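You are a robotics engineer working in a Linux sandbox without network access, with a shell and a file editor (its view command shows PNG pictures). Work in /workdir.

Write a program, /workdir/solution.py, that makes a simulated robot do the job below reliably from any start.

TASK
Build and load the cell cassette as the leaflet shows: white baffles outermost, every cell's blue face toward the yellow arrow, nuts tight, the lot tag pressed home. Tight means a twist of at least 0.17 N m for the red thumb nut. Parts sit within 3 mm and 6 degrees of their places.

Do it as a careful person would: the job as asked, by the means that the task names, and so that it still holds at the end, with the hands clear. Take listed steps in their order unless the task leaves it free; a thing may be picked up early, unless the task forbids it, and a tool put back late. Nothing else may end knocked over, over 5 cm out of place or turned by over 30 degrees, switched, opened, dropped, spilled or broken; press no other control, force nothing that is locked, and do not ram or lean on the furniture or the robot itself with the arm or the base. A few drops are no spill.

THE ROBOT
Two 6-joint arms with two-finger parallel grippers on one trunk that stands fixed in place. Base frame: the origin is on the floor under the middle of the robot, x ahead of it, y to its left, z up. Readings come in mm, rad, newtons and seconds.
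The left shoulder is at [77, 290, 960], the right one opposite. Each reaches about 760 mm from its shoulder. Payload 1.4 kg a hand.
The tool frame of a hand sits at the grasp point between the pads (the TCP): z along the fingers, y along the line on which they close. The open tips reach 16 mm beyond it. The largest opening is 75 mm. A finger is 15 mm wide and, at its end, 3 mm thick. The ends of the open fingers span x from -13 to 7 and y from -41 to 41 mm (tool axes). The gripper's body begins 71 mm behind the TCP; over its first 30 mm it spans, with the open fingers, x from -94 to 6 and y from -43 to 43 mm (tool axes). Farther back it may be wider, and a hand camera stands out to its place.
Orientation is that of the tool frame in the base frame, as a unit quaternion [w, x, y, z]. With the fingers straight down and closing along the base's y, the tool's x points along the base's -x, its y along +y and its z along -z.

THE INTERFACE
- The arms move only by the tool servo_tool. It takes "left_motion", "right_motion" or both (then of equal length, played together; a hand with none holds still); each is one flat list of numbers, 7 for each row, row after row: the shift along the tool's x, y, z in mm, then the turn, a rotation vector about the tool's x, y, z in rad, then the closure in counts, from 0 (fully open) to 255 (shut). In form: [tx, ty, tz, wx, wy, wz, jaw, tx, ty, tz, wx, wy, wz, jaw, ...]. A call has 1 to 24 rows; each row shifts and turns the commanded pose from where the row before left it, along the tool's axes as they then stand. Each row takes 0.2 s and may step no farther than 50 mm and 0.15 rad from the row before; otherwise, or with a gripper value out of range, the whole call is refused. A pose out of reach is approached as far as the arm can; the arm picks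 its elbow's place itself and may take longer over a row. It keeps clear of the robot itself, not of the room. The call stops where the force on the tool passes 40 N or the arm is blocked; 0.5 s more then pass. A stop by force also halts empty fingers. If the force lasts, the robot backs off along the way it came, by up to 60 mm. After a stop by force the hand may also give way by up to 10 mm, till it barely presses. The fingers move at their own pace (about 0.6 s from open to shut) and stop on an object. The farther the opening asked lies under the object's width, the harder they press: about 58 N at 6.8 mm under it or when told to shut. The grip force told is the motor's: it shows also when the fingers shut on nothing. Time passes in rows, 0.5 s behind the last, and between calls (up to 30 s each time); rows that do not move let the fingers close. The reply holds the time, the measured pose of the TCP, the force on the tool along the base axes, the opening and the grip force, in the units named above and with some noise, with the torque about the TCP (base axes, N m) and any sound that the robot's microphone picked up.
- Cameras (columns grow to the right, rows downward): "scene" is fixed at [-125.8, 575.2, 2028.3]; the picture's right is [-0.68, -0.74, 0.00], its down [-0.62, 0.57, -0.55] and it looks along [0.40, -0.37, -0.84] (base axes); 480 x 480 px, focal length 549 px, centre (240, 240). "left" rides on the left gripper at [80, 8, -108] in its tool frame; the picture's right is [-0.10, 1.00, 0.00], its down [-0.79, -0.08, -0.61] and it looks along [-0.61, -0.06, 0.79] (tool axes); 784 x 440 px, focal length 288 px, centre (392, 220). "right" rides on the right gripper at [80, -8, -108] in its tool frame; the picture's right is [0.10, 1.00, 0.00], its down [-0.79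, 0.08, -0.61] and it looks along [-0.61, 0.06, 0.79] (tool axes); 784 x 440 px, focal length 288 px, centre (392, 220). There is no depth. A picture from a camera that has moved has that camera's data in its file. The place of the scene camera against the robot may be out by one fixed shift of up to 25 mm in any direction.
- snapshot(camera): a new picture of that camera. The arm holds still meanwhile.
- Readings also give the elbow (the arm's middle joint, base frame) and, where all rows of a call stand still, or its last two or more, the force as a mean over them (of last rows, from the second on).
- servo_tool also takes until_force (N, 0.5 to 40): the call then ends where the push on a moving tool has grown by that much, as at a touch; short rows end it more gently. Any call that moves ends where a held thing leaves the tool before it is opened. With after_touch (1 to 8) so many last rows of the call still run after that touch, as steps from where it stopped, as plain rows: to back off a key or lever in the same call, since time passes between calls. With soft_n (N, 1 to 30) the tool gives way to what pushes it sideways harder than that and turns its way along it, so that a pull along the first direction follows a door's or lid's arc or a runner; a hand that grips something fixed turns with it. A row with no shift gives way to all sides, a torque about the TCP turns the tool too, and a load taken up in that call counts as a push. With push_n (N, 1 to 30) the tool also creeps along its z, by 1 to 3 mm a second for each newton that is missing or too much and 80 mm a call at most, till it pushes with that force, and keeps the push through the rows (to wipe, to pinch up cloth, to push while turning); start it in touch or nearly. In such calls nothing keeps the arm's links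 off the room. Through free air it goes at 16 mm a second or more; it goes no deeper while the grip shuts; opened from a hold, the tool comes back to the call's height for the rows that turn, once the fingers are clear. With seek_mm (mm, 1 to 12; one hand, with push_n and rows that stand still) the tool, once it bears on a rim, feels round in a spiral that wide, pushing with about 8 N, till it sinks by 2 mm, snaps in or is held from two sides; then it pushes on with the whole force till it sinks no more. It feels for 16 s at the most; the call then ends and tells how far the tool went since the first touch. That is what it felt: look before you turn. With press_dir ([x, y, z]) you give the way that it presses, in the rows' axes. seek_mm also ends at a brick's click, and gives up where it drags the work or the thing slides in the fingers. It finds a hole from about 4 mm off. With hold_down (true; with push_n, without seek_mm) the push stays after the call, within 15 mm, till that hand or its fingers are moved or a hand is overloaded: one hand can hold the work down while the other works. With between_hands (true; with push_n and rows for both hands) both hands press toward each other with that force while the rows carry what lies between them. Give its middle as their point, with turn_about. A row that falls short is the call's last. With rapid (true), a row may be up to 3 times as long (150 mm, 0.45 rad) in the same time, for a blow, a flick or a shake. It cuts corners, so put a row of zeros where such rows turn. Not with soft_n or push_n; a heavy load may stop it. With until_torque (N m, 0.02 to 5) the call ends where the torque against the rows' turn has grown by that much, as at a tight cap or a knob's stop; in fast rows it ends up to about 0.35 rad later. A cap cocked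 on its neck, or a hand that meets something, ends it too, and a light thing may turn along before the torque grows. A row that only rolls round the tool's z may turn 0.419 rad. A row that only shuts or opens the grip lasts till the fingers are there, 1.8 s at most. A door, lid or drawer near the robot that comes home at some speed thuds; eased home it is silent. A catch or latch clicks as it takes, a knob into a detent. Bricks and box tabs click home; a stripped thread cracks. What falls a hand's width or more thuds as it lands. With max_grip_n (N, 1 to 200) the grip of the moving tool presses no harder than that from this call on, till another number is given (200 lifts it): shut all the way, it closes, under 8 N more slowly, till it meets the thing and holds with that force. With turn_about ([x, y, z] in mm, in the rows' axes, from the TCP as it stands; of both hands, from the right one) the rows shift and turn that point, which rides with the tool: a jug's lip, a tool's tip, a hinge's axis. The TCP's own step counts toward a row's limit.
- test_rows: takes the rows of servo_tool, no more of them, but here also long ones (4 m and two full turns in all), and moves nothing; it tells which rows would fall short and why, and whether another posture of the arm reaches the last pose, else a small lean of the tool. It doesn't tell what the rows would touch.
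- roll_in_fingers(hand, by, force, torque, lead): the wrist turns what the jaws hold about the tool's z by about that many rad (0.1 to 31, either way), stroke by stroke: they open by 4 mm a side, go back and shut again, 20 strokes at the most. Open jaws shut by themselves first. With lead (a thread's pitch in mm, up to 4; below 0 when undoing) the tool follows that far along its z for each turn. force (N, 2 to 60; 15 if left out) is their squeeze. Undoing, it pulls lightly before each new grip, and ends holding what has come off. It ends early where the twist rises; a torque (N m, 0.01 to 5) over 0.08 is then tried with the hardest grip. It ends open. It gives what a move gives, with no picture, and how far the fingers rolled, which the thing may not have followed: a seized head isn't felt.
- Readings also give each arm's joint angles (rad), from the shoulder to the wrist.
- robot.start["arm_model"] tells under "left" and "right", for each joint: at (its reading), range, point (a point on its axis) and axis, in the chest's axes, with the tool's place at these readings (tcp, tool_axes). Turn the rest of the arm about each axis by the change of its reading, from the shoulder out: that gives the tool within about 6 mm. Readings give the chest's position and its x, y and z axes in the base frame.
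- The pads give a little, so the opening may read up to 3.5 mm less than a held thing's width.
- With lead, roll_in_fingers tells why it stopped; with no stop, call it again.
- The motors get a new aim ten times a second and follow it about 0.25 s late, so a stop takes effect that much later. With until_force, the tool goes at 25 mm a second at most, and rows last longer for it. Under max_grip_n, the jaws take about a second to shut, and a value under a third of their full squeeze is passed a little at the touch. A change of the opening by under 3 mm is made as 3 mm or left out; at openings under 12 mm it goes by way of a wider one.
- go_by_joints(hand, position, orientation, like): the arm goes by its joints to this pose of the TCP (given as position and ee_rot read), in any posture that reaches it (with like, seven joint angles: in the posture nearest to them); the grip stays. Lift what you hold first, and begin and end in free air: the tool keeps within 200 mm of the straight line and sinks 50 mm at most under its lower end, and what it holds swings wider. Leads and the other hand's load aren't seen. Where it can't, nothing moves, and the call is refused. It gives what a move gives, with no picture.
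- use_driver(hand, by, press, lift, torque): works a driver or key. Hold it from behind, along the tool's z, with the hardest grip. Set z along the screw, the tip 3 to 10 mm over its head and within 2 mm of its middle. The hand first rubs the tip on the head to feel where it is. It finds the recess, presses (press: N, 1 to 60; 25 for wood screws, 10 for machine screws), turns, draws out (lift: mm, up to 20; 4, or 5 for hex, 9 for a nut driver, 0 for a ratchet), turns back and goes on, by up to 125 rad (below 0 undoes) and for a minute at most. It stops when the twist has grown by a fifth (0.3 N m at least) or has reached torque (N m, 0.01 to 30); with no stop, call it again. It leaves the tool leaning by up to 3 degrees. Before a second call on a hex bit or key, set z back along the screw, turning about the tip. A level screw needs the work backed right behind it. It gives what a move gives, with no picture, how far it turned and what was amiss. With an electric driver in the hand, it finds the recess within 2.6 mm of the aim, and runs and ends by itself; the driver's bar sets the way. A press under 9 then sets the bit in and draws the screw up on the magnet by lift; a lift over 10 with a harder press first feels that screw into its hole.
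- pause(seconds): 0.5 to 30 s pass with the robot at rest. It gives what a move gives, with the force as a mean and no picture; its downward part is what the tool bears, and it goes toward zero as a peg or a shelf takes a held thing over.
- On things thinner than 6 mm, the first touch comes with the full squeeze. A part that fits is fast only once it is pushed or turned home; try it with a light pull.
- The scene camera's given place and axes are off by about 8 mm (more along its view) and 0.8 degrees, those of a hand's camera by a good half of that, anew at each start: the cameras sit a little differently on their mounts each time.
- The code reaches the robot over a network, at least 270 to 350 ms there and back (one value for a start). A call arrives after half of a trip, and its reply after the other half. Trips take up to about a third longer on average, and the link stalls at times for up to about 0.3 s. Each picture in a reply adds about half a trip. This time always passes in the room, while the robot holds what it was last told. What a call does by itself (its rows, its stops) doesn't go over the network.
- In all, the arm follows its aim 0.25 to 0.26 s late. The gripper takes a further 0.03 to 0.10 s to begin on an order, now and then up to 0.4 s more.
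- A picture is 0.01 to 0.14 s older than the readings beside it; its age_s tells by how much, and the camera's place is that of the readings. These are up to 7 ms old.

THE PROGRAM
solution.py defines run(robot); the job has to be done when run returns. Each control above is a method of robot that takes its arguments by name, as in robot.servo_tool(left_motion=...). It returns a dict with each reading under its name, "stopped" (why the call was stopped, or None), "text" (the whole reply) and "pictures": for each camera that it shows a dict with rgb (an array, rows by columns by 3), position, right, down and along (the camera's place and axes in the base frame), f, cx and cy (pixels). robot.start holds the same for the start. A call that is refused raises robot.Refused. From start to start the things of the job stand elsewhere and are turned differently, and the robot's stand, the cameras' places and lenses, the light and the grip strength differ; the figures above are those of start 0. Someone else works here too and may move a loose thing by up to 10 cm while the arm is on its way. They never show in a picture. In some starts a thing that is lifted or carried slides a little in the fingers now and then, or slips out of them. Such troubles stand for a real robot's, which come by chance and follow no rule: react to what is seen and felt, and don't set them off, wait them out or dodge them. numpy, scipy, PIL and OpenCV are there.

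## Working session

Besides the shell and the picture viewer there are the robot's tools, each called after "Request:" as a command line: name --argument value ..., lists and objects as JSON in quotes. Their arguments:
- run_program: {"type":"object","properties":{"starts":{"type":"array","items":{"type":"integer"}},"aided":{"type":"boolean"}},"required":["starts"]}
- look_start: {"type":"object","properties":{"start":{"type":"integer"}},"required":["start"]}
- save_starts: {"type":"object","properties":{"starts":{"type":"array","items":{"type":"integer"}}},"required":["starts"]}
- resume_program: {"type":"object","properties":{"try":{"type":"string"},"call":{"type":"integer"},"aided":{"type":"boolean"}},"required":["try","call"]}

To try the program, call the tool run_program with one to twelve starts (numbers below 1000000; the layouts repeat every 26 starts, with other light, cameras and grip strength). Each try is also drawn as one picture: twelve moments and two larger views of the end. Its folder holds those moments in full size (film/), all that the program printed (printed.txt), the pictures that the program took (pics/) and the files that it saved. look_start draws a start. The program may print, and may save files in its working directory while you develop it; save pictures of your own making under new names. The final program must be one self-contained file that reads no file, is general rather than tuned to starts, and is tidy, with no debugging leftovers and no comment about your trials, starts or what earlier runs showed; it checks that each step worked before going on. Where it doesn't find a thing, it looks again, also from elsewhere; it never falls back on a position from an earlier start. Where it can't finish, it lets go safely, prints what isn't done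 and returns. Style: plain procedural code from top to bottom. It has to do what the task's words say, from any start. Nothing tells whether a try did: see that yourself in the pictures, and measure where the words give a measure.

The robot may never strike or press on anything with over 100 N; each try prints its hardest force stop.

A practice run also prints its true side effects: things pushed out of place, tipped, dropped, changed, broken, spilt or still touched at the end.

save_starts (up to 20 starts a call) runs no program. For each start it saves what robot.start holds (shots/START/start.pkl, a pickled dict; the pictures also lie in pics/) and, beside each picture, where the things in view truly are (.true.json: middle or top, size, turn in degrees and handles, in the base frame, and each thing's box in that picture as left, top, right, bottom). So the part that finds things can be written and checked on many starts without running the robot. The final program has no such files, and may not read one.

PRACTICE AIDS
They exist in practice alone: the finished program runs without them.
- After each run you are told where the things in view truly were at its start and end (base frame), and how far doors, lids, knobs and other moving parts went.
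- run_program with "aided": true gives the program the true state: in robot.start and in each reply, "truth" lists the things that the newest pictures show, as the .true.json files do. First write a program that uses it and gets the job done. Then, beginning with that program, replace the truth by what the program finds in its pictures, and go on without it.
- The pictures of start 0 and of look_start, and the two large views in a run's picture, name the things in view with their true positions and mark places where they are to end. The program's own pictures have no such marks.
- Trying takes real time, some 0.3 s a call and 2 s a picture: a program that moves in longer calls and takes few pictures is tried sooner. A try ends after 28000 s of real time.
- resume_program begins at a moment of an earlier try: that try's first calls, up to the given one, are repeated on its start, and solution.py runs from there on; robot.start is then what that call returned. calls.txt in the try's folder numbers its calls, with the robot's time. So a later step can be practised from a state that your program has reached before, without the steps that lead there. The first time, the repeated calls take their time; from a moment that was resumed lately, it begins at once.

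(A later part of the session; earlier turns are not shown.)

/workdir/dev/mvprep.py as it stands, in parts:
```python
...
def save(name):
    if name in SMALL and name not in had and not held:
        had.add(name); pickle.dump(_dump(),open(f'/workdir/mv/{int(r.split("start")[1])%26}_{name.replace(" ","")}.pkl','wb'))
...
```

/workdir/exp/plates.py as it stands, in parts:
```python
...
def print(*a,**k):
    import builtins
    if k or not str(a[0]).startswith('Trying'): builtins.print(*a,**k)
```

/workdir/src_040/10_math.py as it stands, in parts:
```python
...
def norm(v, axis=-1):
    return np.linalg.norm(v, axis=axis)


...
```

Request:
run_program --starts '[180,182,184,186,188,190,192,194,196,198,200,202]' --aided false

```text
start 180: the program ran to its end; ended at 2364 s after 1020 calls; force stops 0; side effects: none; picture: runs/040_start180/film.png
truly, at the start (base frame, mm): cassette base middle [467.0, -16.0, 790.0], turned -83.0 degrees; end plate middle [488.0, 407.0, 781.0], turned -76.0 degrees; side comb middle [490.0, 208.0, 747.0], turned -3.0 degrees; end plate middle [501.0, 355.0, 781.0], turned -76.0 degrees; side comb middle [488.0, 257.0, 747.0], turned 3.0 degrees; baffle plate middle [519.0, -310.0, 780.0], turned -95.0 degrees; half-cut solar cell middle [365.0, -297.0, 780.0], turned -95.0 degrees; half-cut solar cell middle [387.0, -298.0, 780.0], turned -95.0 degrees; half-cut solar cell middle [409.0, -300.0, 780.0], turned -95.0 degrees; half-cut solar cell middle [431.0, -302.0, 780.0], turned -95.0 degrees; half-cut solar cell middle [453.0, -304.0, 780.0], turned -95.0 degrees; half-cut solar cell middle [475.0, -306.0, 780.0], turned -95.0 degrees; half-cut solar cell middle [497.0, -308.0, 780.0], turned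 -95.0 degrees; baffle plate middle [541.0, -312.0, 780.0], turned -95.0 degrees; locking bar middle [270.0, -164.0, 745.0], turned 92.0 degrees; red thumb nut middle [319.0, -195.0, 747.0], turned 5.0 degrees
truly, at the end (base frame, mm): cassette base middle [412.0, 3.0, 790.0], turned -104.0 degrees; end plate middle [438.0, 101.0, 783.0], turned -104.0 degrees; side comb middle [345.0, 8.0, 801.0], turned -104.0 degrees; end plate middle [381.0, -120.0, 783.0], turned -104.0 degrees; side comb middle [474.0, -25.0, 801.0], turned 76.0 degrees; baffle plate middle [386.0, -94.0, 782.0], turned 166.0 degrees; half-cut solar cell middle [420.0, 34.0, 782.0], turned 166.0 degrees; half-cut solar cell middle [404.0, -30.0, 782.0], turned 166.0 degrees; half-cut solar cell middle [399.0, -52.0, 782.0], turned 166.0 degrees; half-cut solar cell middle [414.0, 13.0, 782.0], turned 166.0 degrees; half-cut solar cell middle [408.0, -9.0, 782.0], turned 166.0 degrees; half-cut solar cell middle [392.0, -72.0, 782.0], turned 166.0 degrees; half-cut solar cell middle [425.0, 55.0, 782.0], turned 166.0 degrees; baffle plate middle [432.0, 76.0, 782.0], turned 166.0 degrees; locking bar middle [409.0, -9.0, 821.0], turned 76.0 degrees; red thumb nut middle [381.0, -120.0, 833.0], turned 12.0 degrees
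Trying again: tag is not where it was
Trying again: stopped in row 23 (left hand): the held thing left the tool; the commanded pose is now the measured one
The cassette is built and loaded.

start 182: the program ran to its end; ended at 2274 s after 1016 calls; force stops 0; side effects: none; picture: runs/040_start182/film.png
truly, at the start (base frame, mm): cassette base middle [483.0, 70.0, 790.0], turned -96.0 degrees; end plate middle [465.0, 427.0, 781.0], turned -92.0 degrees; side comb middle [423.0, 285.0, 747.0], turned 8.0 degrees; end plate middle [463.0, 373.0, 781.0], turned -92.0 degrees; side comb middle [532.0, 502.0, 747.0], turned -168.0 degrees; baffle plate middle [587.0, -232.0, 780.0], turned -89.0 degrees; half-cut solar cell middle [433.0, -236.0, 780.0], turned -89.0 degrees; half-cut solar cell middle [455.0, -235.0, 780.0], turned -89.0 degrees; half-cut solar cell middle [477.0, -235.0, 780.0], turned -89.0 degrees; half-cut solar cell middle [499.0, -234.0, 780.0], turned -89.0 degrees; half-cut solar cell middle [521.0, -234.0, 780.0], turned -89.0 degrees; half-cut solar cell middle [543.0, -233.0, 780.0], turned -89.0 degrees; half-cut solar cell middle [565.0, -233.0, 780.0], turned -89.0 degrees; baffle plate middle [609.0, -232.0, 780.0], turned -89.0 degrees; locking bar middle [285.0, -7.0, 745.0], turned -87.0 degrees; red thumb nut middle [323.0, -318.0, 747.0], turned -87.0 degrees
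truly, at the end (base frame, mm): cassette base middle [430.0, 17.0, 790.0], turned -89.0 degrees; end plate middle [427.0, 118.0, 783.0], turned -89.0 degrees; side comb middle [364.0, 2.0, 801.0], turned -88.0 degrees; end plate middle [434.0, -110.0, 783.0], turned -89.0 degrees; side comb middle [497.0, 5.0, 801.0], turned 92.0 degrees; baffle plate middle [434.0, -84.0, 782.0], turned -179.0 degrees; half-cut solar cell middle [429.0, 25.0, 782.0], turned -179.0 degrees; half-cut solar cell middle [431.0, -62.0, 782.0], turned -178.0 degrees; half-cut solar cell middle [427.0, 70.0, 782.0], turned -179.0 degrees; half-cut solar cell middle [429.0, 4.0, 782.0], turned -178.0 degrees; half-cut solar cell middle [432.0, -40.0, 782.0], turned -179.0 degrees; half-cut solar cell middle [429.0, 47.0, 782.0], turned -179.0 degrees; half-cut solar cell middle [430.0, -18.0, 782.0], turned -179.0 degrees; baffle plate middle [429.0, 92.0, 782.0], turned -178.0 degrees; locking bar middle [430.0, 4.0, 821.0], turned -88.0 degrees; red thumb nut middle [433.0, -110.0, 833.0], turned 89.0 degrees
The cassette is built and loaded.

start 184: the program ran to its end; ended at 2186 s after 959 calls; force stops 0; side effects: none; picture: runs/040_start184/film.png
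truly, at the start (base frame, mm): cassette base middle [498.0, 40.0, 790.0], turned 96.0 degrees; end plate middle [532.0, 411.0, 781.0], turned -86.0 degrees; side comb middle [551.0, 242.0, 747.0], turned -171.0 degrees; end plate middle [536.0, 357.0, 781.0], turned -86.0 degrees; side comb middle [510.0, 299.0, 747.0], turned 0.0 degrees; baffle plate middle [596.0, -237.0, 780.0], turned -86.0 degrees; half-cut solar cell middle [442.0, -247.0, 780.0], turned -86.0 degrees; half-cut solar cell middle [464.0, -245.0, 780.0], turned -86.0 degrees; half-cut solar cell middle [486.0, -244.0, 780.0], turned -86.0 degrees; half-cut solar cell middle [508.0, -243.0, 780.0], turned -86.0 degrees; half-cut solar cell middle [530.0, -241.0, 780.0], turned -86.0 degrees; half-cut solar cell middle [552.0, -240.0, 780.0], turned -86.0 degrees; half-cut solar cell middle [574.0, -238.0, 780.0], turned -86.0 degrees; baffle plate middle [618.0, -235.0, 780.0], turned -86.0 degrees; locking bar middle [351.0, 130.0, 745.0], turned -91.0 degrees; red thumb nut middle [383.0, -175.0, 747.0], turned 92.0 degrees
truly, at the end (base frame, mm): cassette base middle [498.0, 39.0, 790.0], turned 96.0 degrees; end plate middle [484.0, 166.0, 783.0], turned -84.0 degrees; side comb middle [563.0, 60.0, 801.0], turned 96.0 degrees; end plate middle [509.0, -62.0, 783.0], turned -84.0 degrees; side comb middle [430.0, 46.0, 801.0], turned -84.0 degrees; baffle plate middle [507.0, -35.0, 782.0], turned 6.0 degrees; half-cut solar cell middle [503.0, -13.0, 782.0], turned 6.0 degrees; half-cut solar cell middle [502.0, 9.0, 782.0], turned 6.0 degrees; half-cut solar cell middle [493.0, 97.0, 782.0], turned 6.0 degrees; half-cut solar cell middle [499.0, 30.0, 782.0], turned 6.0 degrees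; half-cut solar cell middle [498.0, 53.0, 782.0], turned 6.0 degrees; half-cut solar cell middle [495.0, 75.0, 782.0], turned 6.0 degrees; half-cut solar cell middle [488.0, 118.0, 782.0], turned 6.0 degrees; baffle plate middle [488.0, 140.0, 782.0], turned 6.0 degrees; locking bar middle [496.0, 52.0, 821.0], turned 96.0 degrees; red thumb nut middle [508.0, -61.0, 833.0], turned 2.0 degrees
The cassette is built and loaded.

start 186: the program ran to its end; ended at 2578 s after 1146 calls; force stops 0; side effects: none; picture: runs/040_start186/film.png
truly, at the start (base frame, mm): cassette base middle [492.0, 126.0, 790.0], turned -93.0 degrees; end plate middle [512.0, 484.0, 781.0], turned -88.0 degrees; side comb middle [530.0, 313.0, 747.0], turned 0.0 degrees; end plate middle [514.0, 430.0, 781.0], turned -88.0 degrees; side comb middle [576.0, 363.0, 747.0], turned 2.0 degrees; baffle plate middle [608.0, -185.0, 780.0], turned -109.0 degrees; half-cut solar cell middle [462.0, -136.0, 780.0], turned -109.0 degrees; half-cut solar cell middle [483.0, -143.0, 780.0], turned -109.0 degrees; half-cut solar cell middle [504.0, -150.0, 780.0], turned -109.0 degrees; half-cut solar cell middle [525.0, -157.0, 780.0], turned -109.0 degrees; half-cut solar cell middle [545.0, -164.0, 780.0], turned -109.0 degrees; half-cut solar cell middle [566.0, -171.0, 780.0], turned -109.0 degrees; half-cut solar cell middle [587.0, -178.0, 780.0], turned -109.0 degrees; baffle plate middle [629.0, -192.0, 780.0], turned -109.0 degrees; locking bar middle [365.0, 133.0, 745.0], turned -91.0 degrees; red thumb nut middle [339.0, -173.0, 747.0], turned -101.0 degrees
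truly, at the end (base frame, mm): cassette base middle [408.0, 91.0, 790.0], turned -90.0 degrees; end plate middle [409.0, -37.0, 783.0], turned -90.0 degrees; side comb middle [342.0, 78.0, 801.0], turned -89.0 degrees; end plate middle [407.0, 192.0, 783.0], turned -90.0 degrees; side comb middle [475.0, 79.0, 801.0], turned 90.0 degrees; baffle plate middle [411.0, -10.0, 782.0], turned -179.0 degrees; half-cut solar cell middle [409.0, 34.0, 782.0], turned -179.0 degrees; half-cut solar cell middle [407.0, 56.0, 782.0], turned -179.0 degrees; half-cut solar cell middle [408.0, 12.0, 782.0], turned -180.0 degrees; half-cut solar cell middle [407.0, 100.0, 782.0], turned -180.0 degrees; half-cut solar cell middle [407.0, 78.0, 782.0], turned -180.0 degrees; half-cut solar cell middle [407.0, 122.0, 782.0], turned -180.0 degrees; half-cut solar cell middle [408.0, 144.0, 782.0], turned -180.0 degrees; baffle plate middle [409.0, 166.0, 782.0], turned -179.0 degrees; locking bar middle [408.0, 77.0, 821.0], turned -90.0 degrees; red thumb nut middle [409.0, -36.0, 833.0], turned -149.0 degrees
Trying again: tag is not where it was
The cassette is built and loaded.

start 188: the program ran to its end; ended at 2400 s after 1088 calls; force stops 0; side effects: none; picture: runs/040_start188/film.png
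truly, at the start (base frame, mm): cassette base middle [419.0, -31.0, 790.0], turned -109.0 degrees; end plate middle [452.0, 371.0, 781.0], turned -104.0 degrees; side comb middle [408.0, 197.0, 747.0], turned -2.0 degrees; end plate middle [439.0, 318.0, 781.0], turned -104.0 degrees; side comb middle [383.0, 259.0, 747.0], turned 1.0 degrees; baffle plate middle [511.0, -294.0, 780.0], turned -78.0 degrees; half-cut solar cell middle [360.0, -327.0, 780.0], turned -78.0 degrees; half-cut solar cell middle [382.0, -323.0, 780.0], turned -78.0 degrees; half-cut solar cell middle [403.0, -318.0, 780.0], turned -78.0 degrees; half-cut solar cell middle [425.0, -313.0, 780.0], turned -78.0 degrees; half-cut solar cell middle [446.0, -308.0, 780.0], turned -78.0 degrees; half-cut solar cell middle [468.0, -304.0, 780.0], turned -78.0 degrees; half-cut solar cell middle [489.0, -299.0, 780.0], turned -78.0 degrees; baffle plate middle [532.0, -290.0, 780.0], turned -78.0 degrees; locking bar middle [249.0, 29.0, 745.0], turned -85.0 degrees; red thumb nut middle [284.0, -234.0, 747.0], turned 176.0 degrees
truly, at the end (base frame, mm): cassette base middle [417.0, -30.0, 790.0], turned -109.0 degrees; end plate middle [449.0, 65.0, 783.0], turned -109.0 degrees; side comb middle [349.0, -21.0, 801.0], turned -109.0 degrees; end plate middle [376.0, -151.0, 783.0], turned -109.0 degrees; side comb middle [475.0, -64.0, 801.0], turned 71.0 degrees; baffle plate middle [384.0, -126.0, 782.0], turned -19.0 degrees; half-cut solar cell middle [411.0, -42.0, 782.0], turned 161.0 degrees; half-cut solar cell middle [404.0, -62.0, 782.0], turned 161.0 degrees; half-cut solar cell middle [391.0, -104.0, 782.0], turned 161.0 degrees; half-cut solar cell middle [432.0, 21.0,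 782.0], turned 161.0 degrees; half-cut solar cell middle [397.0, -83.0, 782.0], turned 161.0 degrees; half-cut solar cell middle [419.0, -22.0, 782.0], turned 161.0 degrees; half-cut solar cell middle [425.0, -1.0, 782.0], turned 161.0 degrees; baffle plate middle [440.0, 41.0, 782.0], turned -19.0 degrees; locking bar middle [412.0, -43.0, 821.0], turned -109.0 degrees; red thumb nut middle [450.0, 65.0, 833.0], turned 122.0 degrees
Trying again: stopped in row 6 (left hand): the held thing left the tool; the commanded pose is now the measured one
The cassette is built and loaded.

start 190: the program ran to its end; ended at 3039 s after 1348 calls; force stops 2, the hardest at 45 N; side effects: none; picture: runs/040_start190/film.png
truly, at the start (base frame, mm): cassette base middle [487.0, 18.0, 790.0], turned 89.0 degrees; end plate middle [581.0, 435.0, 781.0], turned -108.0 degrees; side comb middle [656.0, 98.0, 747.0], turned -99.0 degrees; end plate middle [564.0, 384.0, 781.0], turned -108.0 degrees; side comb middle [526.0, 275.0, 747.0], turned -177.0 degrees; baffle plate middle [499.0, -239.0, 780.0], turned -74.0 degrees; half-cut solar cell middle [351.0, -282.0, 780.0], turned -74.0 degrees; half-cut solar cell middle [372.0, -276.0, 780.0], turned -74.0 degrees; half-cut solar cell middle [393.0, -270.0, 780.0], turned -74.0 degrees; half-cut solar cell middle [414.0, -264.0, 780.0], turned -74.0 degrees; half-cut solar cell middle [435.0, -258.0, 780.0], turned -74.0 degrees; half-cut solar cell middle [456.0, -251.0, 780.0], turned -74.0 degrees; half-cut solar cell middle [478.0, -245.0, 780.0], turned -74.0 degrees; baffle plate middle [520.0, -233.0, 780.0], turned -74.0 degrees; locking bar middle [335.0, 75.0, 745.0], turned -95.0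 degrees; red thumb nut middle [636.0, -129.0, 747.0], turned -36.0 degrees
truly, at the end (base frame, mm): cassette base middle [404.0, -14.0, 790.0], turned 95.0 degrees; end plate middle [393.0, 113.0, 783.0], turned -85.0 degrees; side comb middle [336.0, -7.0, 801.0], turned -85.0 degrees; end plate middle [412.0, -114.0, 783.0], turned -85.0 degrees; side comb middle [469.0, 5.0, 801.0], turned 95.0 degrees; baffle plate middle [409.0, -88.0, 782.0], turned 5.0 degrees; half-cut solar cell middle [407.0, -66.0, 782.0], turned 5.0 degrees; half-cut solar cell middle [396.0, 66.0, 782.0], turned 5.0 degrees; half-cut solar cell middle [397.0, 42.0, 782.0], turned 5.0 degrees; half-cut solar cell middle [402.0, 0.0, 782.0], turned 5.0 degrees; half-cut solar cell middle [399.0, 20.0, 782.0], turned 5.0 degrees; half-cut solar cell middle [403.0, -23.0, 782.0], turned 5.0 degrees; half-cut solar cell middle [405.0, -44.0, 782.0], turned 5.0 degrees; baffle plate middle [396.0, 88.0, 782.0], turned 5.0 degrees; locking bar middle [402.0, -1.0, 821.0], turned -85.0 degrees; red thumb nut middle [412.0, -114.0, 833.0], turned 61.0 degrees
Trying again: stopped in row 3 (left hand): the force on the tool passed its limit at 40 N (the readings are from after the stop); the commanded pose is now the measured one
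Trying again: stopped in row 3 (left hand): the force on the tool passed its limit at 45 N (the readings are from after the stop); the commanded pose is now the measured one
The cassette is built and loaded.

start 192: the program ran to its end; ended at 2677 s after 1244 calls; force stops 0; side effects: none; picture: runs/040_start192/film.png
truly, at the start (base frame, mm): cassette base middle [556.0, 55.0, 790.0], turned 83.0 degrees; end plate middle [569.0, 436.0, 781.0], turned -112.0 degrees; side comb middle [498.0, 256.0, 747.0], turned 3.0 degrees; end plate middle [548.0, 386.0, 781.0], turned -112.0 degrees; side comb middle [504.0, 301.0, 747.0], turned 0.0 degrees; baffle plate middle [608.0, -194.0, 780.0], turned -76.0 degrees; half-cut solar cell middle [459.0, -231.0, 780.0], turned -76.0 degrees; half-cut solar cell middle [480.0, -226.0, 780.0], turned -76.0 degrees; half-cut solar cell middle [502.0, -221.0, 780.0], turned -76.0 degrees; half-cut solar cell middle [523.0, -215.0, 780.0], turned -76.0 degrees; half-cut solar cell middle [544.0, -210.0, 780.0], turned -76.0 degrees; half-cut solar cell middle [566.0, -205.0, 780.0], turned -76.0 degrees; half-cut solar cell middle [587.0, -199.0, 780.0], turned -76.0 degrees; baffle plate middle [630.0, -189.0, 780.0], turned -76.0 degrees; locking bar middle [363.0, -44.0, 745.0], turned -82.0 degrees; red thumb nut middle [380.0, -292.0, 747.0], turned -140.0 degrees
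truly, at the end (base frame, mm): cassette base middle [428.0, 18.0, 790.0], turned 93.0 degrees; end plate middle [434.0, -83.0, 783.0], turned -87.0 degrees; side comb middle [494.0, 36.0, 801.0], turned 93.0 degrees; end plate middle [421.0, 146.0, 783.0], turned -87.0 degrees; side comb middle [361.0, 28.0, 801.0], turned -87.0 degrees; baffle plate middle [431.0, -56.0, 782.0], turned 3.0 degrees; half-cut solar cell middle [431.0, -35.0, 782.0], turned 3.0 degrees; half-cut solar cell middle [431.0, -12.0, 782.0], turned 3.0 degrees; half-cut solar cell middle [428.0, 9.0, 782.0], turned 3.0 degrees; half-cut solar cell middle [426.0, 32.0, 782.0], turned 3.0 degrees; half-cut solar cell middle [425.0, 76.0, 782.0], turned 3.0 degrees; half-cut solar cell middle [424.0, 98.0, 782.0], turned 3.0 degrees; half-cut solar cell middle [427.0, 54.0, 782.0], turned 3.0 degrees; baffle plate middle [424.0, 119.0, 782.0], turned 3.0 degrees; locking bar middle [428.0, 31.0, 821.0], turned -87.0 degrees; red thumb nut middle [433.0, -83.0, 833.0], turned 86.0 degrees
The cassette is built and loaded.

start 194: the program ran to its end; ended at 2749 s after 1124 calls; force stops 0; side effects: none; picture: runs/040_start194/film.png
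truly, at the start (base frame, mm): cassette base middle [493.0, 109.0, 790.0], turned 70.0 degrees; end plate middle [531.0, 481.0, 781.0], turned -63.0 degrees; side comb middle [460.0, 299.0, 747.0], turned 0.0 degrees; end plate middle [556.0, 433.0, 781.0], turned -63.0 degrees; side comb middle [510.0, 356.0, 747.0], turned 179.0 degrees; baffle plate middle [571.0, -152.0, 780.0], turned -88.0 degrees; half-cut solar cell middle [417.0, -157.0, 780.0], turned -88.0 degrees; half-cut solar cell middle [439.0, -157.0, 780.0], turned -88.0 degrees; half-cut solar cell middle [461.0, -156.0, 780.0], turned -88.0 degrees; half-cut solar cell middle [483.0, -155.0, 780.0], turned -88.0 degrees; half-cut solar cell middle [505.0, -154.0, 780.0], turned -88.0 degrees; half-cut solar cell middle [527.0, -153.0, 780.0], turned -88.0 degrees; half-cut solar cell middle [549.0, -153.0, 780.0], turned -88.0 degrees; baffle plate middle [593.0, -151.0, 780.0], turned -88.0 degrees; locking bar middle [291.0, 55.0, 745.0], turned -89.0 degrees; red thumb nut middle [357.0, -198.0, 747.0], turned -151.0 degrees
truly, at the end (base frame, mm): cassette base middle [492.0, 110.0, 790.0], turned 70.0 degrees; end plate middle [459.0, 15.0, 783.0], turned -110.0 degrees; side comb middle [560.0, 99.0, 801.0], turned 70.0 degrees; end plate middle [536.0, 229.0, 783.0], turned -110.0 degrees; side comb middle [434.0, 144.0, 801.0], turned -110.0 degrees; baffle plate middle [467.0, 39.0, 782.0], turned 160.0 degrees; half-cut solar cell middle [499.0, 121.0, 782.0], turned -20.0 degrees; half-cut solar cell middle [519.0, 184.0, 782.0], turned -20.0 degrees; half-cut solar cell middle [483.0, 80.0, 782.0], turned -20.0 degrees; half-cut solar cell middle [506.0, 142.0, 782.0], turned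 -20.0 degrees; half-cut solar cell middle [490.0, 101.0, 782.0], turned -20.0 degrees; half-cut solar cell middle [513.0, 163.0, 782.0], turned -20.0 degrees; half-cut solar cell middle [474.0, 60.0, 782.0], turned -20.0 degrees; baffle plate middle [528.0, 204.0, 782.0], turned -20.0 degrees; locking bar middle [496.0, 122.0, 821.0], turned 70.0 degrees; red thumb nut middle [458.0, 15.0, 833.0], turned -88.0 degrees
Trying again: comb 1 is not where it was
The cassette is built and loaded.

start 196: the program ran to its end; ended at 3416 s after 1466 calls; force stops 0; side effects: none; picture: runs/040_start196/film.png
truly, at the start (base frame, mm): cassette base middle [596.0, -44.0, 790.0], turned 2.0 degrees; end plate middle [565.0, 260.0, 781.0], turned -90.0 degrees; side comb middle [489.0, 127.0, 747.0], turned 14.0 degrees; end plate middle [565.0, 206.0, 781.0], turned -90.0 degrees; side comb middle [571.0, 380.0, 747.0], turned 8.0 degrees; baffle plate middle [604.0, -348.0, 780.0], turned -73.0 degrees; half-cut solar cell middle [457.0, -393.0, 780.0], turned -73.0 degrees; half-cut solar cell middle [478.0, -387.0, 780.0], turned -73.0 degrees; half-cut solar cell middle [499.0, -380.0, 780.0], turned -73.0 degrees; half-cut solar cell middle [520.0, -374.0, 780.0], turned -73.0 degrees; half-cut solar cell middle [541.0, -367.0, 780.0], turned -73.0 degrees; half-cut solar cell middle [562.0, -361.0, 780.0], turned -73.0 degrees; half-cut solar cell middle [583.0, -354.0, 780.0], turned -73.0 degrees; baffle plate middle [625.0, -341.0, 780.0], turned -73.0 degrees; locking bar middle [408.0, -72.0, 745.0], turned -92.0 degrees; red thumb nut middle [465.0, -183.0, 747.0], turned 111.0 degrees
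truly, at the end (base frame, mm): cassette base middle [462.0, -75.0, 790.0], turned 93.0 degrees; end plate middle [467.0, -176.0, 783.0], turned -87.0 degrees; side comb middle [528.0, -59.0, 801.0], turned 93.0 degrees; end plate middle [456.0, 52.0, 783.0], turned -88.0 degrees; side comb middle [395.0, -64.0, 801.0], turned -87.0 degrees; baffle plate middle [464.0, -150.0, 782.0], turned 2.0 degrees; half-cut solar cell middle [466.0, -128.0, 782.0], turned 2.0 degrees; half-cut solar cell middle [464.0, -106.0, 782.0], turned 2.0 degrees; half-cut solar cell middle [462.0, -40.0, 782.0], turned 2.0 degrees; half-cut solar cell middle [459.0, -18.0, 782.0], turned 2.0 degrees; half-cut solar cell middle [462.0, -62.0, 782.0], turned 2.0 degrees; half-cut solar cell middle [461.0, -84.0, 782.0], turned 2.0 degrees; half-cut solar cell middle [457.0, 4.0, 782.0], turned 2.0 degrees; baffle plate middle [459.0, 26.0, 782.0], turned 3.0 degrees; locking bar middle [462.0, -63.0, 821.0], turned 93.0 degrees; red thumb nut middle [456.0, 52.0, 833.0], turned 4.0 degrees
Trying again: stopped in row 6 (right hand): the held thing left the tool; the commanded pose is now the measured one
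Trying again: no way to fetch bar
Trying again: stopped in row 5 (right hand): the held thing left the tool; the commanded pose is now the measured one
Trying again: stopped in row 10 (left hand): the held thing left the tool; the commanded pose is now the measured one
Trying again: nut 1 is not where it was
The cassette is built and loaded.

start 198: the program ran to its end; ended at 2422 s after 1098 calls; force stops 0; side effects: none; picture: runs/040_start198/film.png
truly, at the start (base frame, mm): cassette base middle [583.0, -40.0, 790.0], turned 84.0 degrees; end plate middle [668.0, 283.0, 781.0], turned -77.0 degrees; side comb middle [573.0, 152.0, 747.0], turned 2.0 degrees; end plate middle [680.0, 230.0, 781.0], turned -77.0 degrees; side comb middle [557.0, 403.0, 747.0], turned -9.0 degrees; baffle plate middle [585.0, -304.0, 780.0], turned -54.0 degrees; half-cut solar cell middle [461.0, -395.0, 780.0], turned -54.0 degrees; half-cut solar cell middle [479.0, -382.0, 780.0], turned -54.0 degrees; half-cut solar cell middle [497.0, -369.0, 780.0], turned -54.0 degrees; half-cut solar cell middle [514.0, -356.0, 780.0], turned -54.0 degrees; half-cut solar cell middle [532.0, -343.0, 780.0], turned -54.0 degrees; half-cut solar cell middle [550.0, -330.0, 780.0], turned -54.0 degrees; half-cut solar cell middle [568.0, -317.0, 780.0], turned -54.0 degrees; baffle plate middle [603.0, -291.0, 780.0], turned -54.0 degrees; locking bar middle [439.0, -28.0, 745.0], turned 84.0 degrees; red thumb nut middle [391.0, -191.0, 747.0], turned 20.0 degrees
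truly, at the end (base frame, mm): cassette base middle [463.0, -10.0, 790.0], turned 81.0 degrees; end plate middle [484.0, 116.0, 783.0], turned -99.0 degrees; side comb middle [400.0, 14.0, 801.0], turned -99.0 degrees; end plate middle [447.0, -110.0, 783.0], turned -99.0 degrees; side comb middle [531.0, -8.0, 801.0], turned 81.0 degrees; baffle plate middle [451.0, -84.0, 782.0], turned -9.0 degrees; half-cut solar cell middle [453.0, -62.0, 782.0], turned -9.0 degrees; half-cut solar cell middle [462.0, -19.0, 782.0], turned -9.0 degrees; half-cut solar cell middle [457.0, -40.0, 782.0], turned -9.0 degrees; half-cut solar cell middle [465.0, 3.0, 782.0], turned -9.0 degrees; half-cut solar cell middle [467.0, 24.0, 782.0], turned -9.0 degrees; half-cut solar cell middle [471.0, 47.0, 782.0], turned -9.0 degrees; half-cut solar cell middle [476.0, 68.0, 782.0], turned -10.0 degrees; baffle plate middle [481.0, 89.0, 782.0], turned -9.0 degrees; locking bar middle [466.0, 3.0, 821.0], turned 81.0 degrees; red thumb nut middle [484.0, 115.0, 833.0], turned 78.0 degrees
Trying again: bar is not where it was
The cassette is built and loaded.

start 200: the program ran to its end; ended at 2351 s after 1086 calls; force stops 0; side effects: none; picture: runs/040_start200/film.png
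truly, at the start (base frame, mm): cassette base middle [503.0, -82.0, 790.0], turned 82.0 degrees; end plate middle [527.0, 332.0, 781.0], turned -59.0 degrees; side comb middle [454.0, 134.0, 747.0], turned 4.0 degrees; end plate middle [555.0, 286.0, 781.0], turned -59.0 degrees; side comb middle [583.0, 196.0, 747.0], turned -8.0 degrees; baffle plate middle [455.0, -338.0, 780.0], turned -68.0 degrees; half-cut solar cell middle [313.0, -396.0, 780.0], turned -68.0 degrees; half-cut solar cell middle [333.0, -388.0, 780.0], turned -68.0 degrees; half-cut solar cell middle [354.0, -379.0, 780.0], turned -68.0 degrees; half-cut solar cell middle [374.0, -371.0, 780.0], turned -68.0 degrees; half-cut solar cell middle [394.0, -363.0, 780.0], turned -68.0 degrees; half-cut solar cell middle [415.0, -354.0, 780.0], turned -68.0 degrees; half-cut solar cell middle [435.0, -346.0, 780.0], turned -68.0 degrees; baffle plate middle [476.0, -330.0, 780.0], turned -68.0 degrees; locking bar middle [307.0, -51.0, 745.0], turned -87.0 degrees; red thumb nut middle [362.0, -220.0, 747.0], turned 53.0 degrees
truly, at the end (base frame, mm): cassette base middle [444.0, -32.0, 790.0], turned 75.0 degrees; end plate middle [418.0, -130.0, 783.0], turned -105.0 degrees; side comb middle [383.0, -2.0, 801.0], turned -105.0 degrees; end plate middle [476.0, 91.0, 783.0], turned -105.0 degrees; side comb middle [512.0, -35.0, 801.0], turned 75.0 degrees; baffle plate middle [423.0, -104.0, 782.0], turned -15.0 degrees; half-cut solar cell middle [431.0, -83.0, 782.0], turned -15.0 degrees; half-cut solar cell middle [459.0, 23.0, 782.0], turned -15.0 degrees; half-cut solar cell middle [442.0, -40.0, 782.0], turned -14.0 degrees; half-cut solar cell middle [435.0, -62.0, 782.0],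 turned -15.0 degrees; half-cut solar cell middle [448.0, -19.0, 782.0], turned -15.0 degrees; half-cut solar cell middle [463.0, 45.0, 782.0], turned -15.0 degrees; half-cut solar cell middle [453.0, 2.0, 782.0], turned -15.0 degrees; baffle plate middle [470.0, 66.0, 782.0], turned -15.0 degrees; locking bar middle [447.0, -19.0, 821.0], turned -104.0 degrees; red thumb nut middle [418.0, -130.0, 833.0], turned 59.0 degrees
The cassette is built and loaded.

start 202: the program ran to its end; ended at 2279 s after 1036 calls; force stops 0; side effects: none; picture: runs/040_start202/film.png
truly, at the start (base frame, mm): cassette base middle [478.0, 29.0, 790.0], turned -89.0 degrees; end plate middle [665.0, 414.0, 781.0], turned -84.0 degrees; side comb middle [540.0, 230.0, 747.0], turned -8.0 degrees; end plate middle [670.0, 360.0, 781.0], turned -84.0 degrees; side comb middle [576.0, 304.0, 747.0], turned 178.0 degrees; baffle plate middle [530.0, -250.0, 780.0], turned -107.0 degrees; half-cut solar cell middle [383.0, -204.0, 780.0], turned -107.0 degrees; half-cut solar cell middle [404.0, -211.0, 780.0], turned -107.0 degrees; half-cut solar cell middle [425.0, -217.0, 780.0], turned -107.0 degrees; half-cut solar cell middle [446.0, -224.0, 780.0], turned -107.0 degrees; half-cut solar cell middle [467.0, -231.0, 780.0], turned -107.0 degrees; half-cut solar cell middle [488.0, -237.0, 780.0], turned -107.0 degrees; half-cut solar cell middle [509.0, -244.0, 780.0], turned -107.0 degrees; baffle plate middle [551.0, -257.0, 780.0], turned -107.0 degrees; locking bar middle [332.0, 119.0, 745.0], turned -87.0 degrees; red thumb nut middle [652.0, -94.0, 747.0], turned -115.0 degrees
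truly, at the end (base frame, mm): cassette base middle [476.0, 29.0, 790.0], turned -89.0 degrees; end plate middle [478.0, -99.0, 783.0], turned -89.0 degrees; side comb middle [409.0, 15.0, 801.0], turned -89.0 degrees; end plate middle [474.0, 130.0, 783.0], turned -89.0 degrees; side comb middle [543.0, 18.0, 801.0], turned 91.0 degrees; baffle plate middle [477.0, -72.0, 782.0], turned -179.0 degrees; half-cut solar cell middle [476.0, -28.0, 782.0], turned -179.0 degrees; half-cut solar cell middle [474.0, 82.0, 782.0], turned -179.0 degrees; half-cut solar cell middle [477.0, 38.0, 782.0], turned -179.0 degrees; half-cut solar cell middle [475.0, 60.0, 782.0], turned -179.0 degrees; half-cut solar cell middle [476.0, 16.0, 782.0], turned -179.0 degrees; half-cut solar cell middle [477.0, -6.0, 782.0], turned -179.0 degrees; half-cut solar cell middle [476.0, -50.0, 782.0], turned -179.0 degrees; baffle plate middle [473.0, 104.0, 782.0], turned -179.0 degrees; locking bar middle [477.0, 17.0, 821.0], turned -89.0 degrees; red thumb nut middle [475.0, 130.0, 833.0], turned -138.0 degrees
The cassette is built and loaded.
```

```bash
cd /workdir; ls runs/040_start190 runs/040_start190/film; head -12 runs/040_start190/calls.txt; grep -n -i "stop\|snap \|heard" runs/040_start190/calls.txt | head; cat > /tmp/chk.py <<'EOF'
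import numpy as np
# true end states as printed by the run: base, end plates, combs, baffles, cells, bar, nut (x, y, z, yaw)
D={
180:"412 3 790 -104|438 101 783 -104;381 -120 783 -104|345 8 801 -104;474 -25 801 76|386 -94 782 166;432 76 782 166|420 34 782 166;404 -30 782 166;399 -52 782 166;414 13 782 166;408 -9 782 166;392 -72 782 166;425 55 782 166|409 -9 821 76|381 -120 833 0",
182:"430 17 790 -89|427 118 783 -89;434 -110 783 -89|364 2 801 -88;497 5 801 92|434 -84 782 -179;429 92 782 -178|429 25 782 -179;431 -62 782 -178;427 70 782 -179;429 4 782 -178;432 -40 782 -179;429 47 782 -179;430 -18 782 -179|430 4 821 -88|433 -110 833 0",
184:"498 39 790 96|484 166 783 -84;509 -62 783 -84|563 60 801 96;430 46 801 -84|507 -35 782 6;488 140 782 6|503 -13 782 6;502 9 782 6;493 97 782 6;499 30 782 6;498 53 782 6;495 75 782 6;488 118 782 6|496 52 821 96|508 -61 833 0",
186:"408 91 790 -90|409 -37 783 -90;407 192 783 -90|342 78 801 -89;475 79 801 90|411 -10 782 -179;409 166 782 -179|409 34 782 -179;407 56 782 -179;408 12 782 -180;407 100 782 -180;407 78 782 -180;407 122 782 -180;408 144 782 -180|408 77 821 -90|409 -36 833 0",
188:"417 -30 790 -109|449 65 783 -109;376 -151 783 -109|349 -21 801 -109;475 -64 801 71|384 -126 782 -19;440 41 782 -19|411 -42 782 161;404 -62 782 161;391 -104 782 161;432 21 782 161;397 -83 782 161;419 -22 782 161;425 -1 782 161|412 -43 821 -109|450 65 833 0",
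190:"404 -14 790 95|393 113 783 -85;412 -114 783 -85|336 -7 801 -85;469 5 801 95|409 -88 782 5;396 88 782 5|407 -66 782 5;396 66 782 5;397 42 782 5;402 0 782 5;399 20 782 5;403 -23 782 5;405 -44 782 5|402 -1 821 -85|412 -114 833 0",
192:"428 18 790 93|434 -83 783 -87;421 146 783 -87|494 36 801 93;361 28 801 -87|431 -56 782 3;424 119 782 3|431 -35 782 3;431 -12 782 3;428 9 782 3;426 32 782 3;425 76 782 3;424 98 782 3;427 54 782 3|428 31 821 -87|433 -83 833 0",
194:"492 110 790 70|459 15 783 -110;536 229 783 -110|560 99 801 70;434 144 801 -110|467 39 782 160;528 204 782 -20|499 121 782 -20;519 184 782 -20;483 80 782 -20;506 142 782 -20;490 101 782 -20;513 163 782 -20;474 60 782 -20|496 122 821 70|458 15 833 0",
196:"462 -75 790 93|467 -176 783 -87;456 52 783 -88|528 -59 801 93;395 -64 801 -87|464 -150 782 2;459 26 782 3|466 -128 782 2;464 -106 782 2;462 -40 782 2;459 -18 782 2;462 -62 782 2;461 -84 782 2;457 4 782 2|462 -63 821 93|456 52 833 0",
198:"463 -10 790 81|484 116 783 -99;447 -110 783 -99|400 14 801 -99;531 -8 801 81|451 -84 782 -9;481 89 782 -9|453 -62 782 -9;462 -19 782 -9;457 -40 782 -9;465 3 782 -9;467 24 782 -9;471 47 782 -9;476 68 782 -10|466 3 821 81|484 115 833 0",
200:"444 -32 790 75|418 -130 783 -105;476 91 783 -105|383 -2 801 -105;512 -35 801 75|423 -104 782 -15;470 66 782 -15|431 -83 782 -15;459 23 782 -15;442 -40 782 -14;435 -62 782 -15;448 -19 782 -15;463 45 782 -15;453 2 782 -15|447 -19 821 -104|418 -130 833 0",
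202:"476 29 790 -89|478 -99 783 -89;474 130 783 -89|409 15 801 -89;543 18 801 91|477 -72 782 -179;473 104 782 -179|476 -28 782 -179;474 82 782 -179;477 38 782 -179;475 60 782 -179;476 16 782 -179;477 -6 782 -179;476 -50 782 -179|477 17 821 -89|475 130 833 0"}
for k,s in D.items():
    G=[np.array([list(map(float,p.split())) for p in g.split(';')]) for g in s.split('|')]
    b=G[0][0]; a=np.radians(b[3]); R=np.array([[np.cos(a),np.sin(a)],[-np.sin(a),np.cos(a)]])
    L=[(g[:,:2]-b[:2])@R.T-(13,0) for g in G[1:]]
    want=[[(-114,0),(114,0)],[(0,-66.5),(0,66.5)],[(-88,0),(88,0)],[(22*i,0) for i in range(-3,4)],[(0,0)],[(-114,0),(114,0)]]
    err=[max(np.linalg.norm(np.array(w)-p,axis=1).min() for p in l) for l,w in zip(L,want)]
    slots=sorted(np.round(L[3][:,0]/22).astype(int).tolist())
    cy=abs((G[4][:,3]-(b[3]-90)+180)%360-180).max()
    print(k,'worst mm',np.round(err,1),'slots ok',slots==list(range(-3,4)),'cell yaw err',cy)
EOF
python /tmp/chk.py
```

```text
runs/040_start190:
calls.txt
film
film.png
pics
printed.txt
solution.py

runs/040_start190/film:
00_0s.png
01_78s.png
02_180s.png
03_285s.png
04_444s.png
05_687s.png
06_1047s.png
07_1290s.png
08_1590s.png
09_1963s.png
10_2543s.png
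11_3039s.png
1 4.4 s servo_tool
2 6.1 s servo_tool
3 7.9 s servo_tool
4 8.3 s snapshot
5 22.5 s servo_tool
6 22.9 s snapshot
7 32.5 s servo_tool
8 32.9 s snapshot
9 38.4 s servo_tool
10 38.8 s snapshot
11 41.6 s servo_tool
12 43.5 s servo_tool
180 worst mm [1.6 1.7 1.9 1.9 0.6 0.4] slots ok True cell yaw err 0.0
182 worst mm [1.8 0.9 2.2 2.1 0.2 0.8] slots ok True cell yaw err 1.0
184 worst mm [1.  1.1 1.3 1.8 0.6 0.7] slots ok True cell yaw err 0.0
186 worst mm [1.4 1.1 3.  1.  1.  1. ] slots ok True cell yaw err 1.0
188 worst mm [1.  1.  1.4 2.4 1.  0.5] slots ok True cell yaw err 0.0
190 worst mm [1.  0.6 1.7 2.2 0.9 1. ] slots ok True cell yaw err 0.0
192 worst mm [1.2 1.6 1.3 1.7 0.7 0.3] slots ok True cell yaw err 0.0
194 worst mm [1.5 1.2 1.7 2.8 0.5 0.6] slots ok True cell yaw err 0.0
196 worst mm [0.7 1.5 2.3 1.8 1.2 0.7] slots ok True cell yaw err 1.0
198 worst mm [1.3 1.  2.3 1.7 1.  1.2] slots ok True cell yaw err 1.0
200 worst mm [0.9 1.7 1.6 1.6 0.6 0.5] slots ok True cell yaw err 1.0
202 worst mm [1.  0.9 1.7 1.4 1.3 0.8] slots ok True cell yaw err 0.0
```

View /workdir/runs/040_start190/film.png

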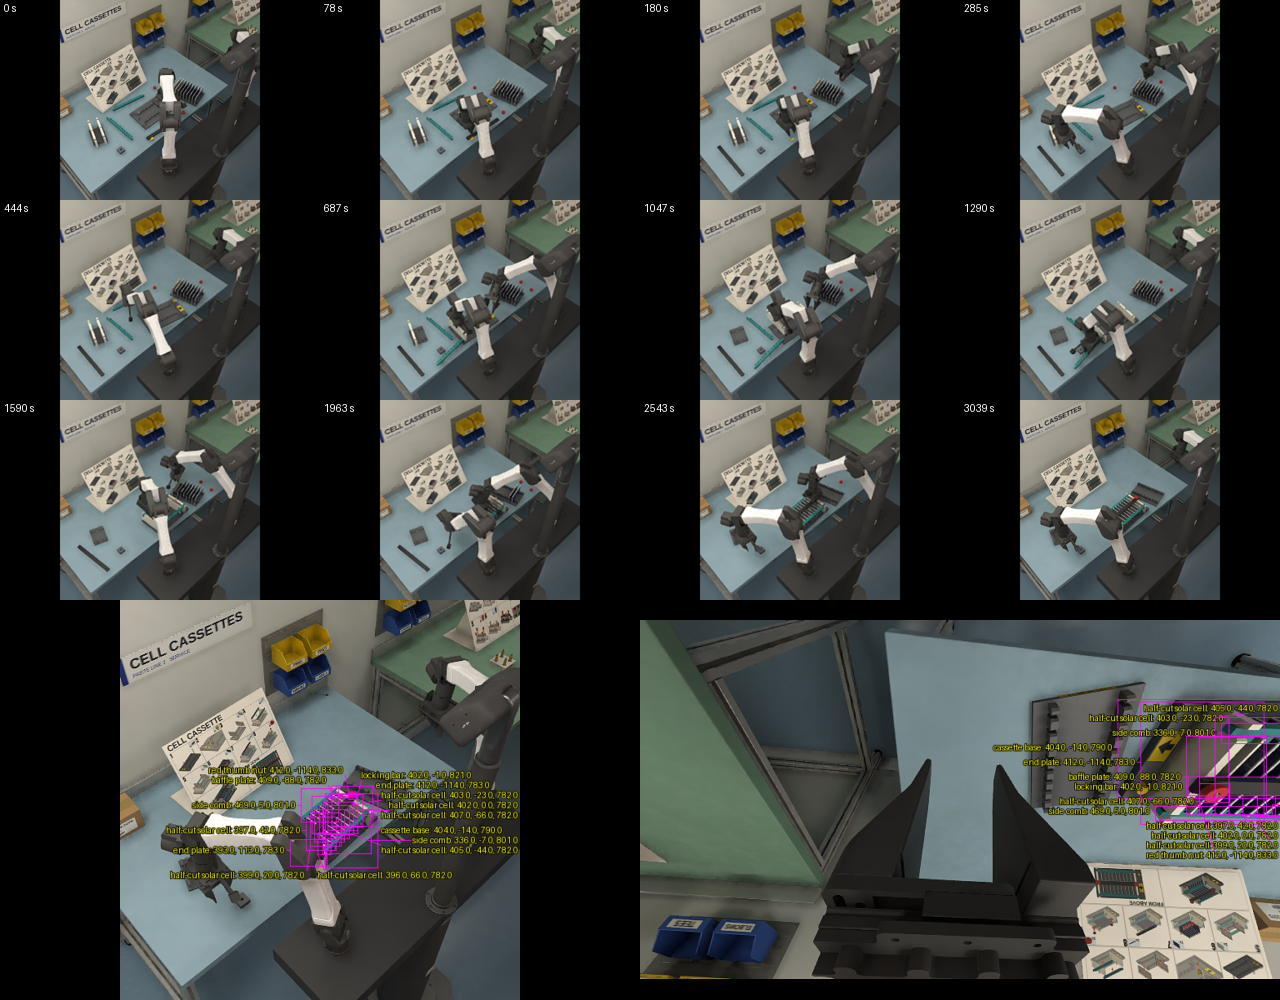

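```bash
cd /workdir && cat >> /tmp/chk.py <<'EOF'
print('--- refined frame')
from scipy.optimize import least_squares
allp=[]
for k,s in D.items():
    G=[np.array([list(map(float,p.split())) for p in g.split(';')]) for g in s.split('|')]
    b=G[0][0]
    def loc(p,g):
        a=np.radians(p[2]); R=np.array([[np.cos(a),np.sin(a)],[-np.sin(a),np.cos(a)]]); return (g[:,:2]-p[:2])@R.T-(13,0)
    def res(p):
        e,c,bar,nut=loc(p,G[1]),loc(p,G[2]),loc(p,G[5]),loc(p,G[6])
        return np.r_[(p-b[[0,1,3]])/0.29,(nut-np.c_[np.sign(nut[:,0])*114,[0]]).ravel()/0.33,bar.ravel()/0.5,(e-np.c_[np.sign(e[:,0])*114,[0,0]]).ravel()/0.6]
    p=least_squares(res,b[[0,1,3]]).x
    P=loc(p,np.r_[G[3],G[4]]); P[:,0]-=22*np.round(P[:,0]/22); allp.append(P)
    print(k,'worst plate',np.linalg.norm(P,axis=1).max().round(1),' across',abs(P[:,0]).max().round(1),' along',abs(P[:,1]).max().round(1))
P=np.concatenate(allp); print('std',P.std(0).round(2),'hist along',np.histogram(P[:,1],np.arange(-3,3.1,0.5))[0])
EOF
python /tmp/chk.py | sed -n '/refined/,$p'; grep -n '"cell"\|"comb"\|"baffle"\|def plate\|def comb' src/20_shapes.py; sed -n '/^def .*comb/,/^$/p;/^def .*plate/,/^$/p' src/20_shapes.py | head -40
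python - <<'EOF'
import glob,json
from PIL import Image,ImageDraw
runs=sorted(glob.glob('/workdir/runs/040_start*'))
W=Image.new('RGB',(3*522,4*293))
for i,r in enumerate(runs):
    f=sorted(glob.glob(r+'/pics/*t.png'),key=lambda f:int(f.split('/')[-1].split('_')[0]))[-1]
    im=Image.open(f).convert('RGB').resize((522,293),Image.LANCZOS); ImageDraw.Draw(im).text((4,4),r[-3:],fill=(255,255,0)); W.paste(im,((i%3)*522,(i//3)*293))
W.save('/workdir/v/last.png')
EOF
```

```text
--- refined frame
180 worst plate 1.6  across 1.2  along 1.5
182 worst plate 1.6  across 1.0  along 1.6
184 worst plate 1.9  across 1.0  along 1.7
186 worst plate 2.3  across 0.2  along 2.3
188 worst plate 2.5  across 1.0  along 2.4
190 worst plate 2.2  across 1.1  along 2.0
192 worst plate 1.7  across 1.0  along 1.4
194 worst plate 2.6  across 0.4  along 2.6
196 worst plate 1.8  across 0.2  along 1.8
198 worst plate 2.0  across 0.8  along 1.9
200 worst plate 1.8  across 0.9  along 1.8
202 worst plate 2.1  across 0.1  along 2.1
std [0.51 1.16] hist along [ 1  3 11 18 18 16 10 11  9 10  1  0]
135:    "comb": model([(solid, "teal") for solid in [box(-124, 124, -8.9, 0.6, 0, 14)] + teeth(0.6, 9, 0, 14, 101.5)], step=3),
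136:    "cell": model([(slab(1.5, 64, 0, 64), {**PALE, FRONT: "blue"})], step=3),
137:    "baffle": model([(slab(1.5, 64, 0, 64), PALE)], step=3),
```

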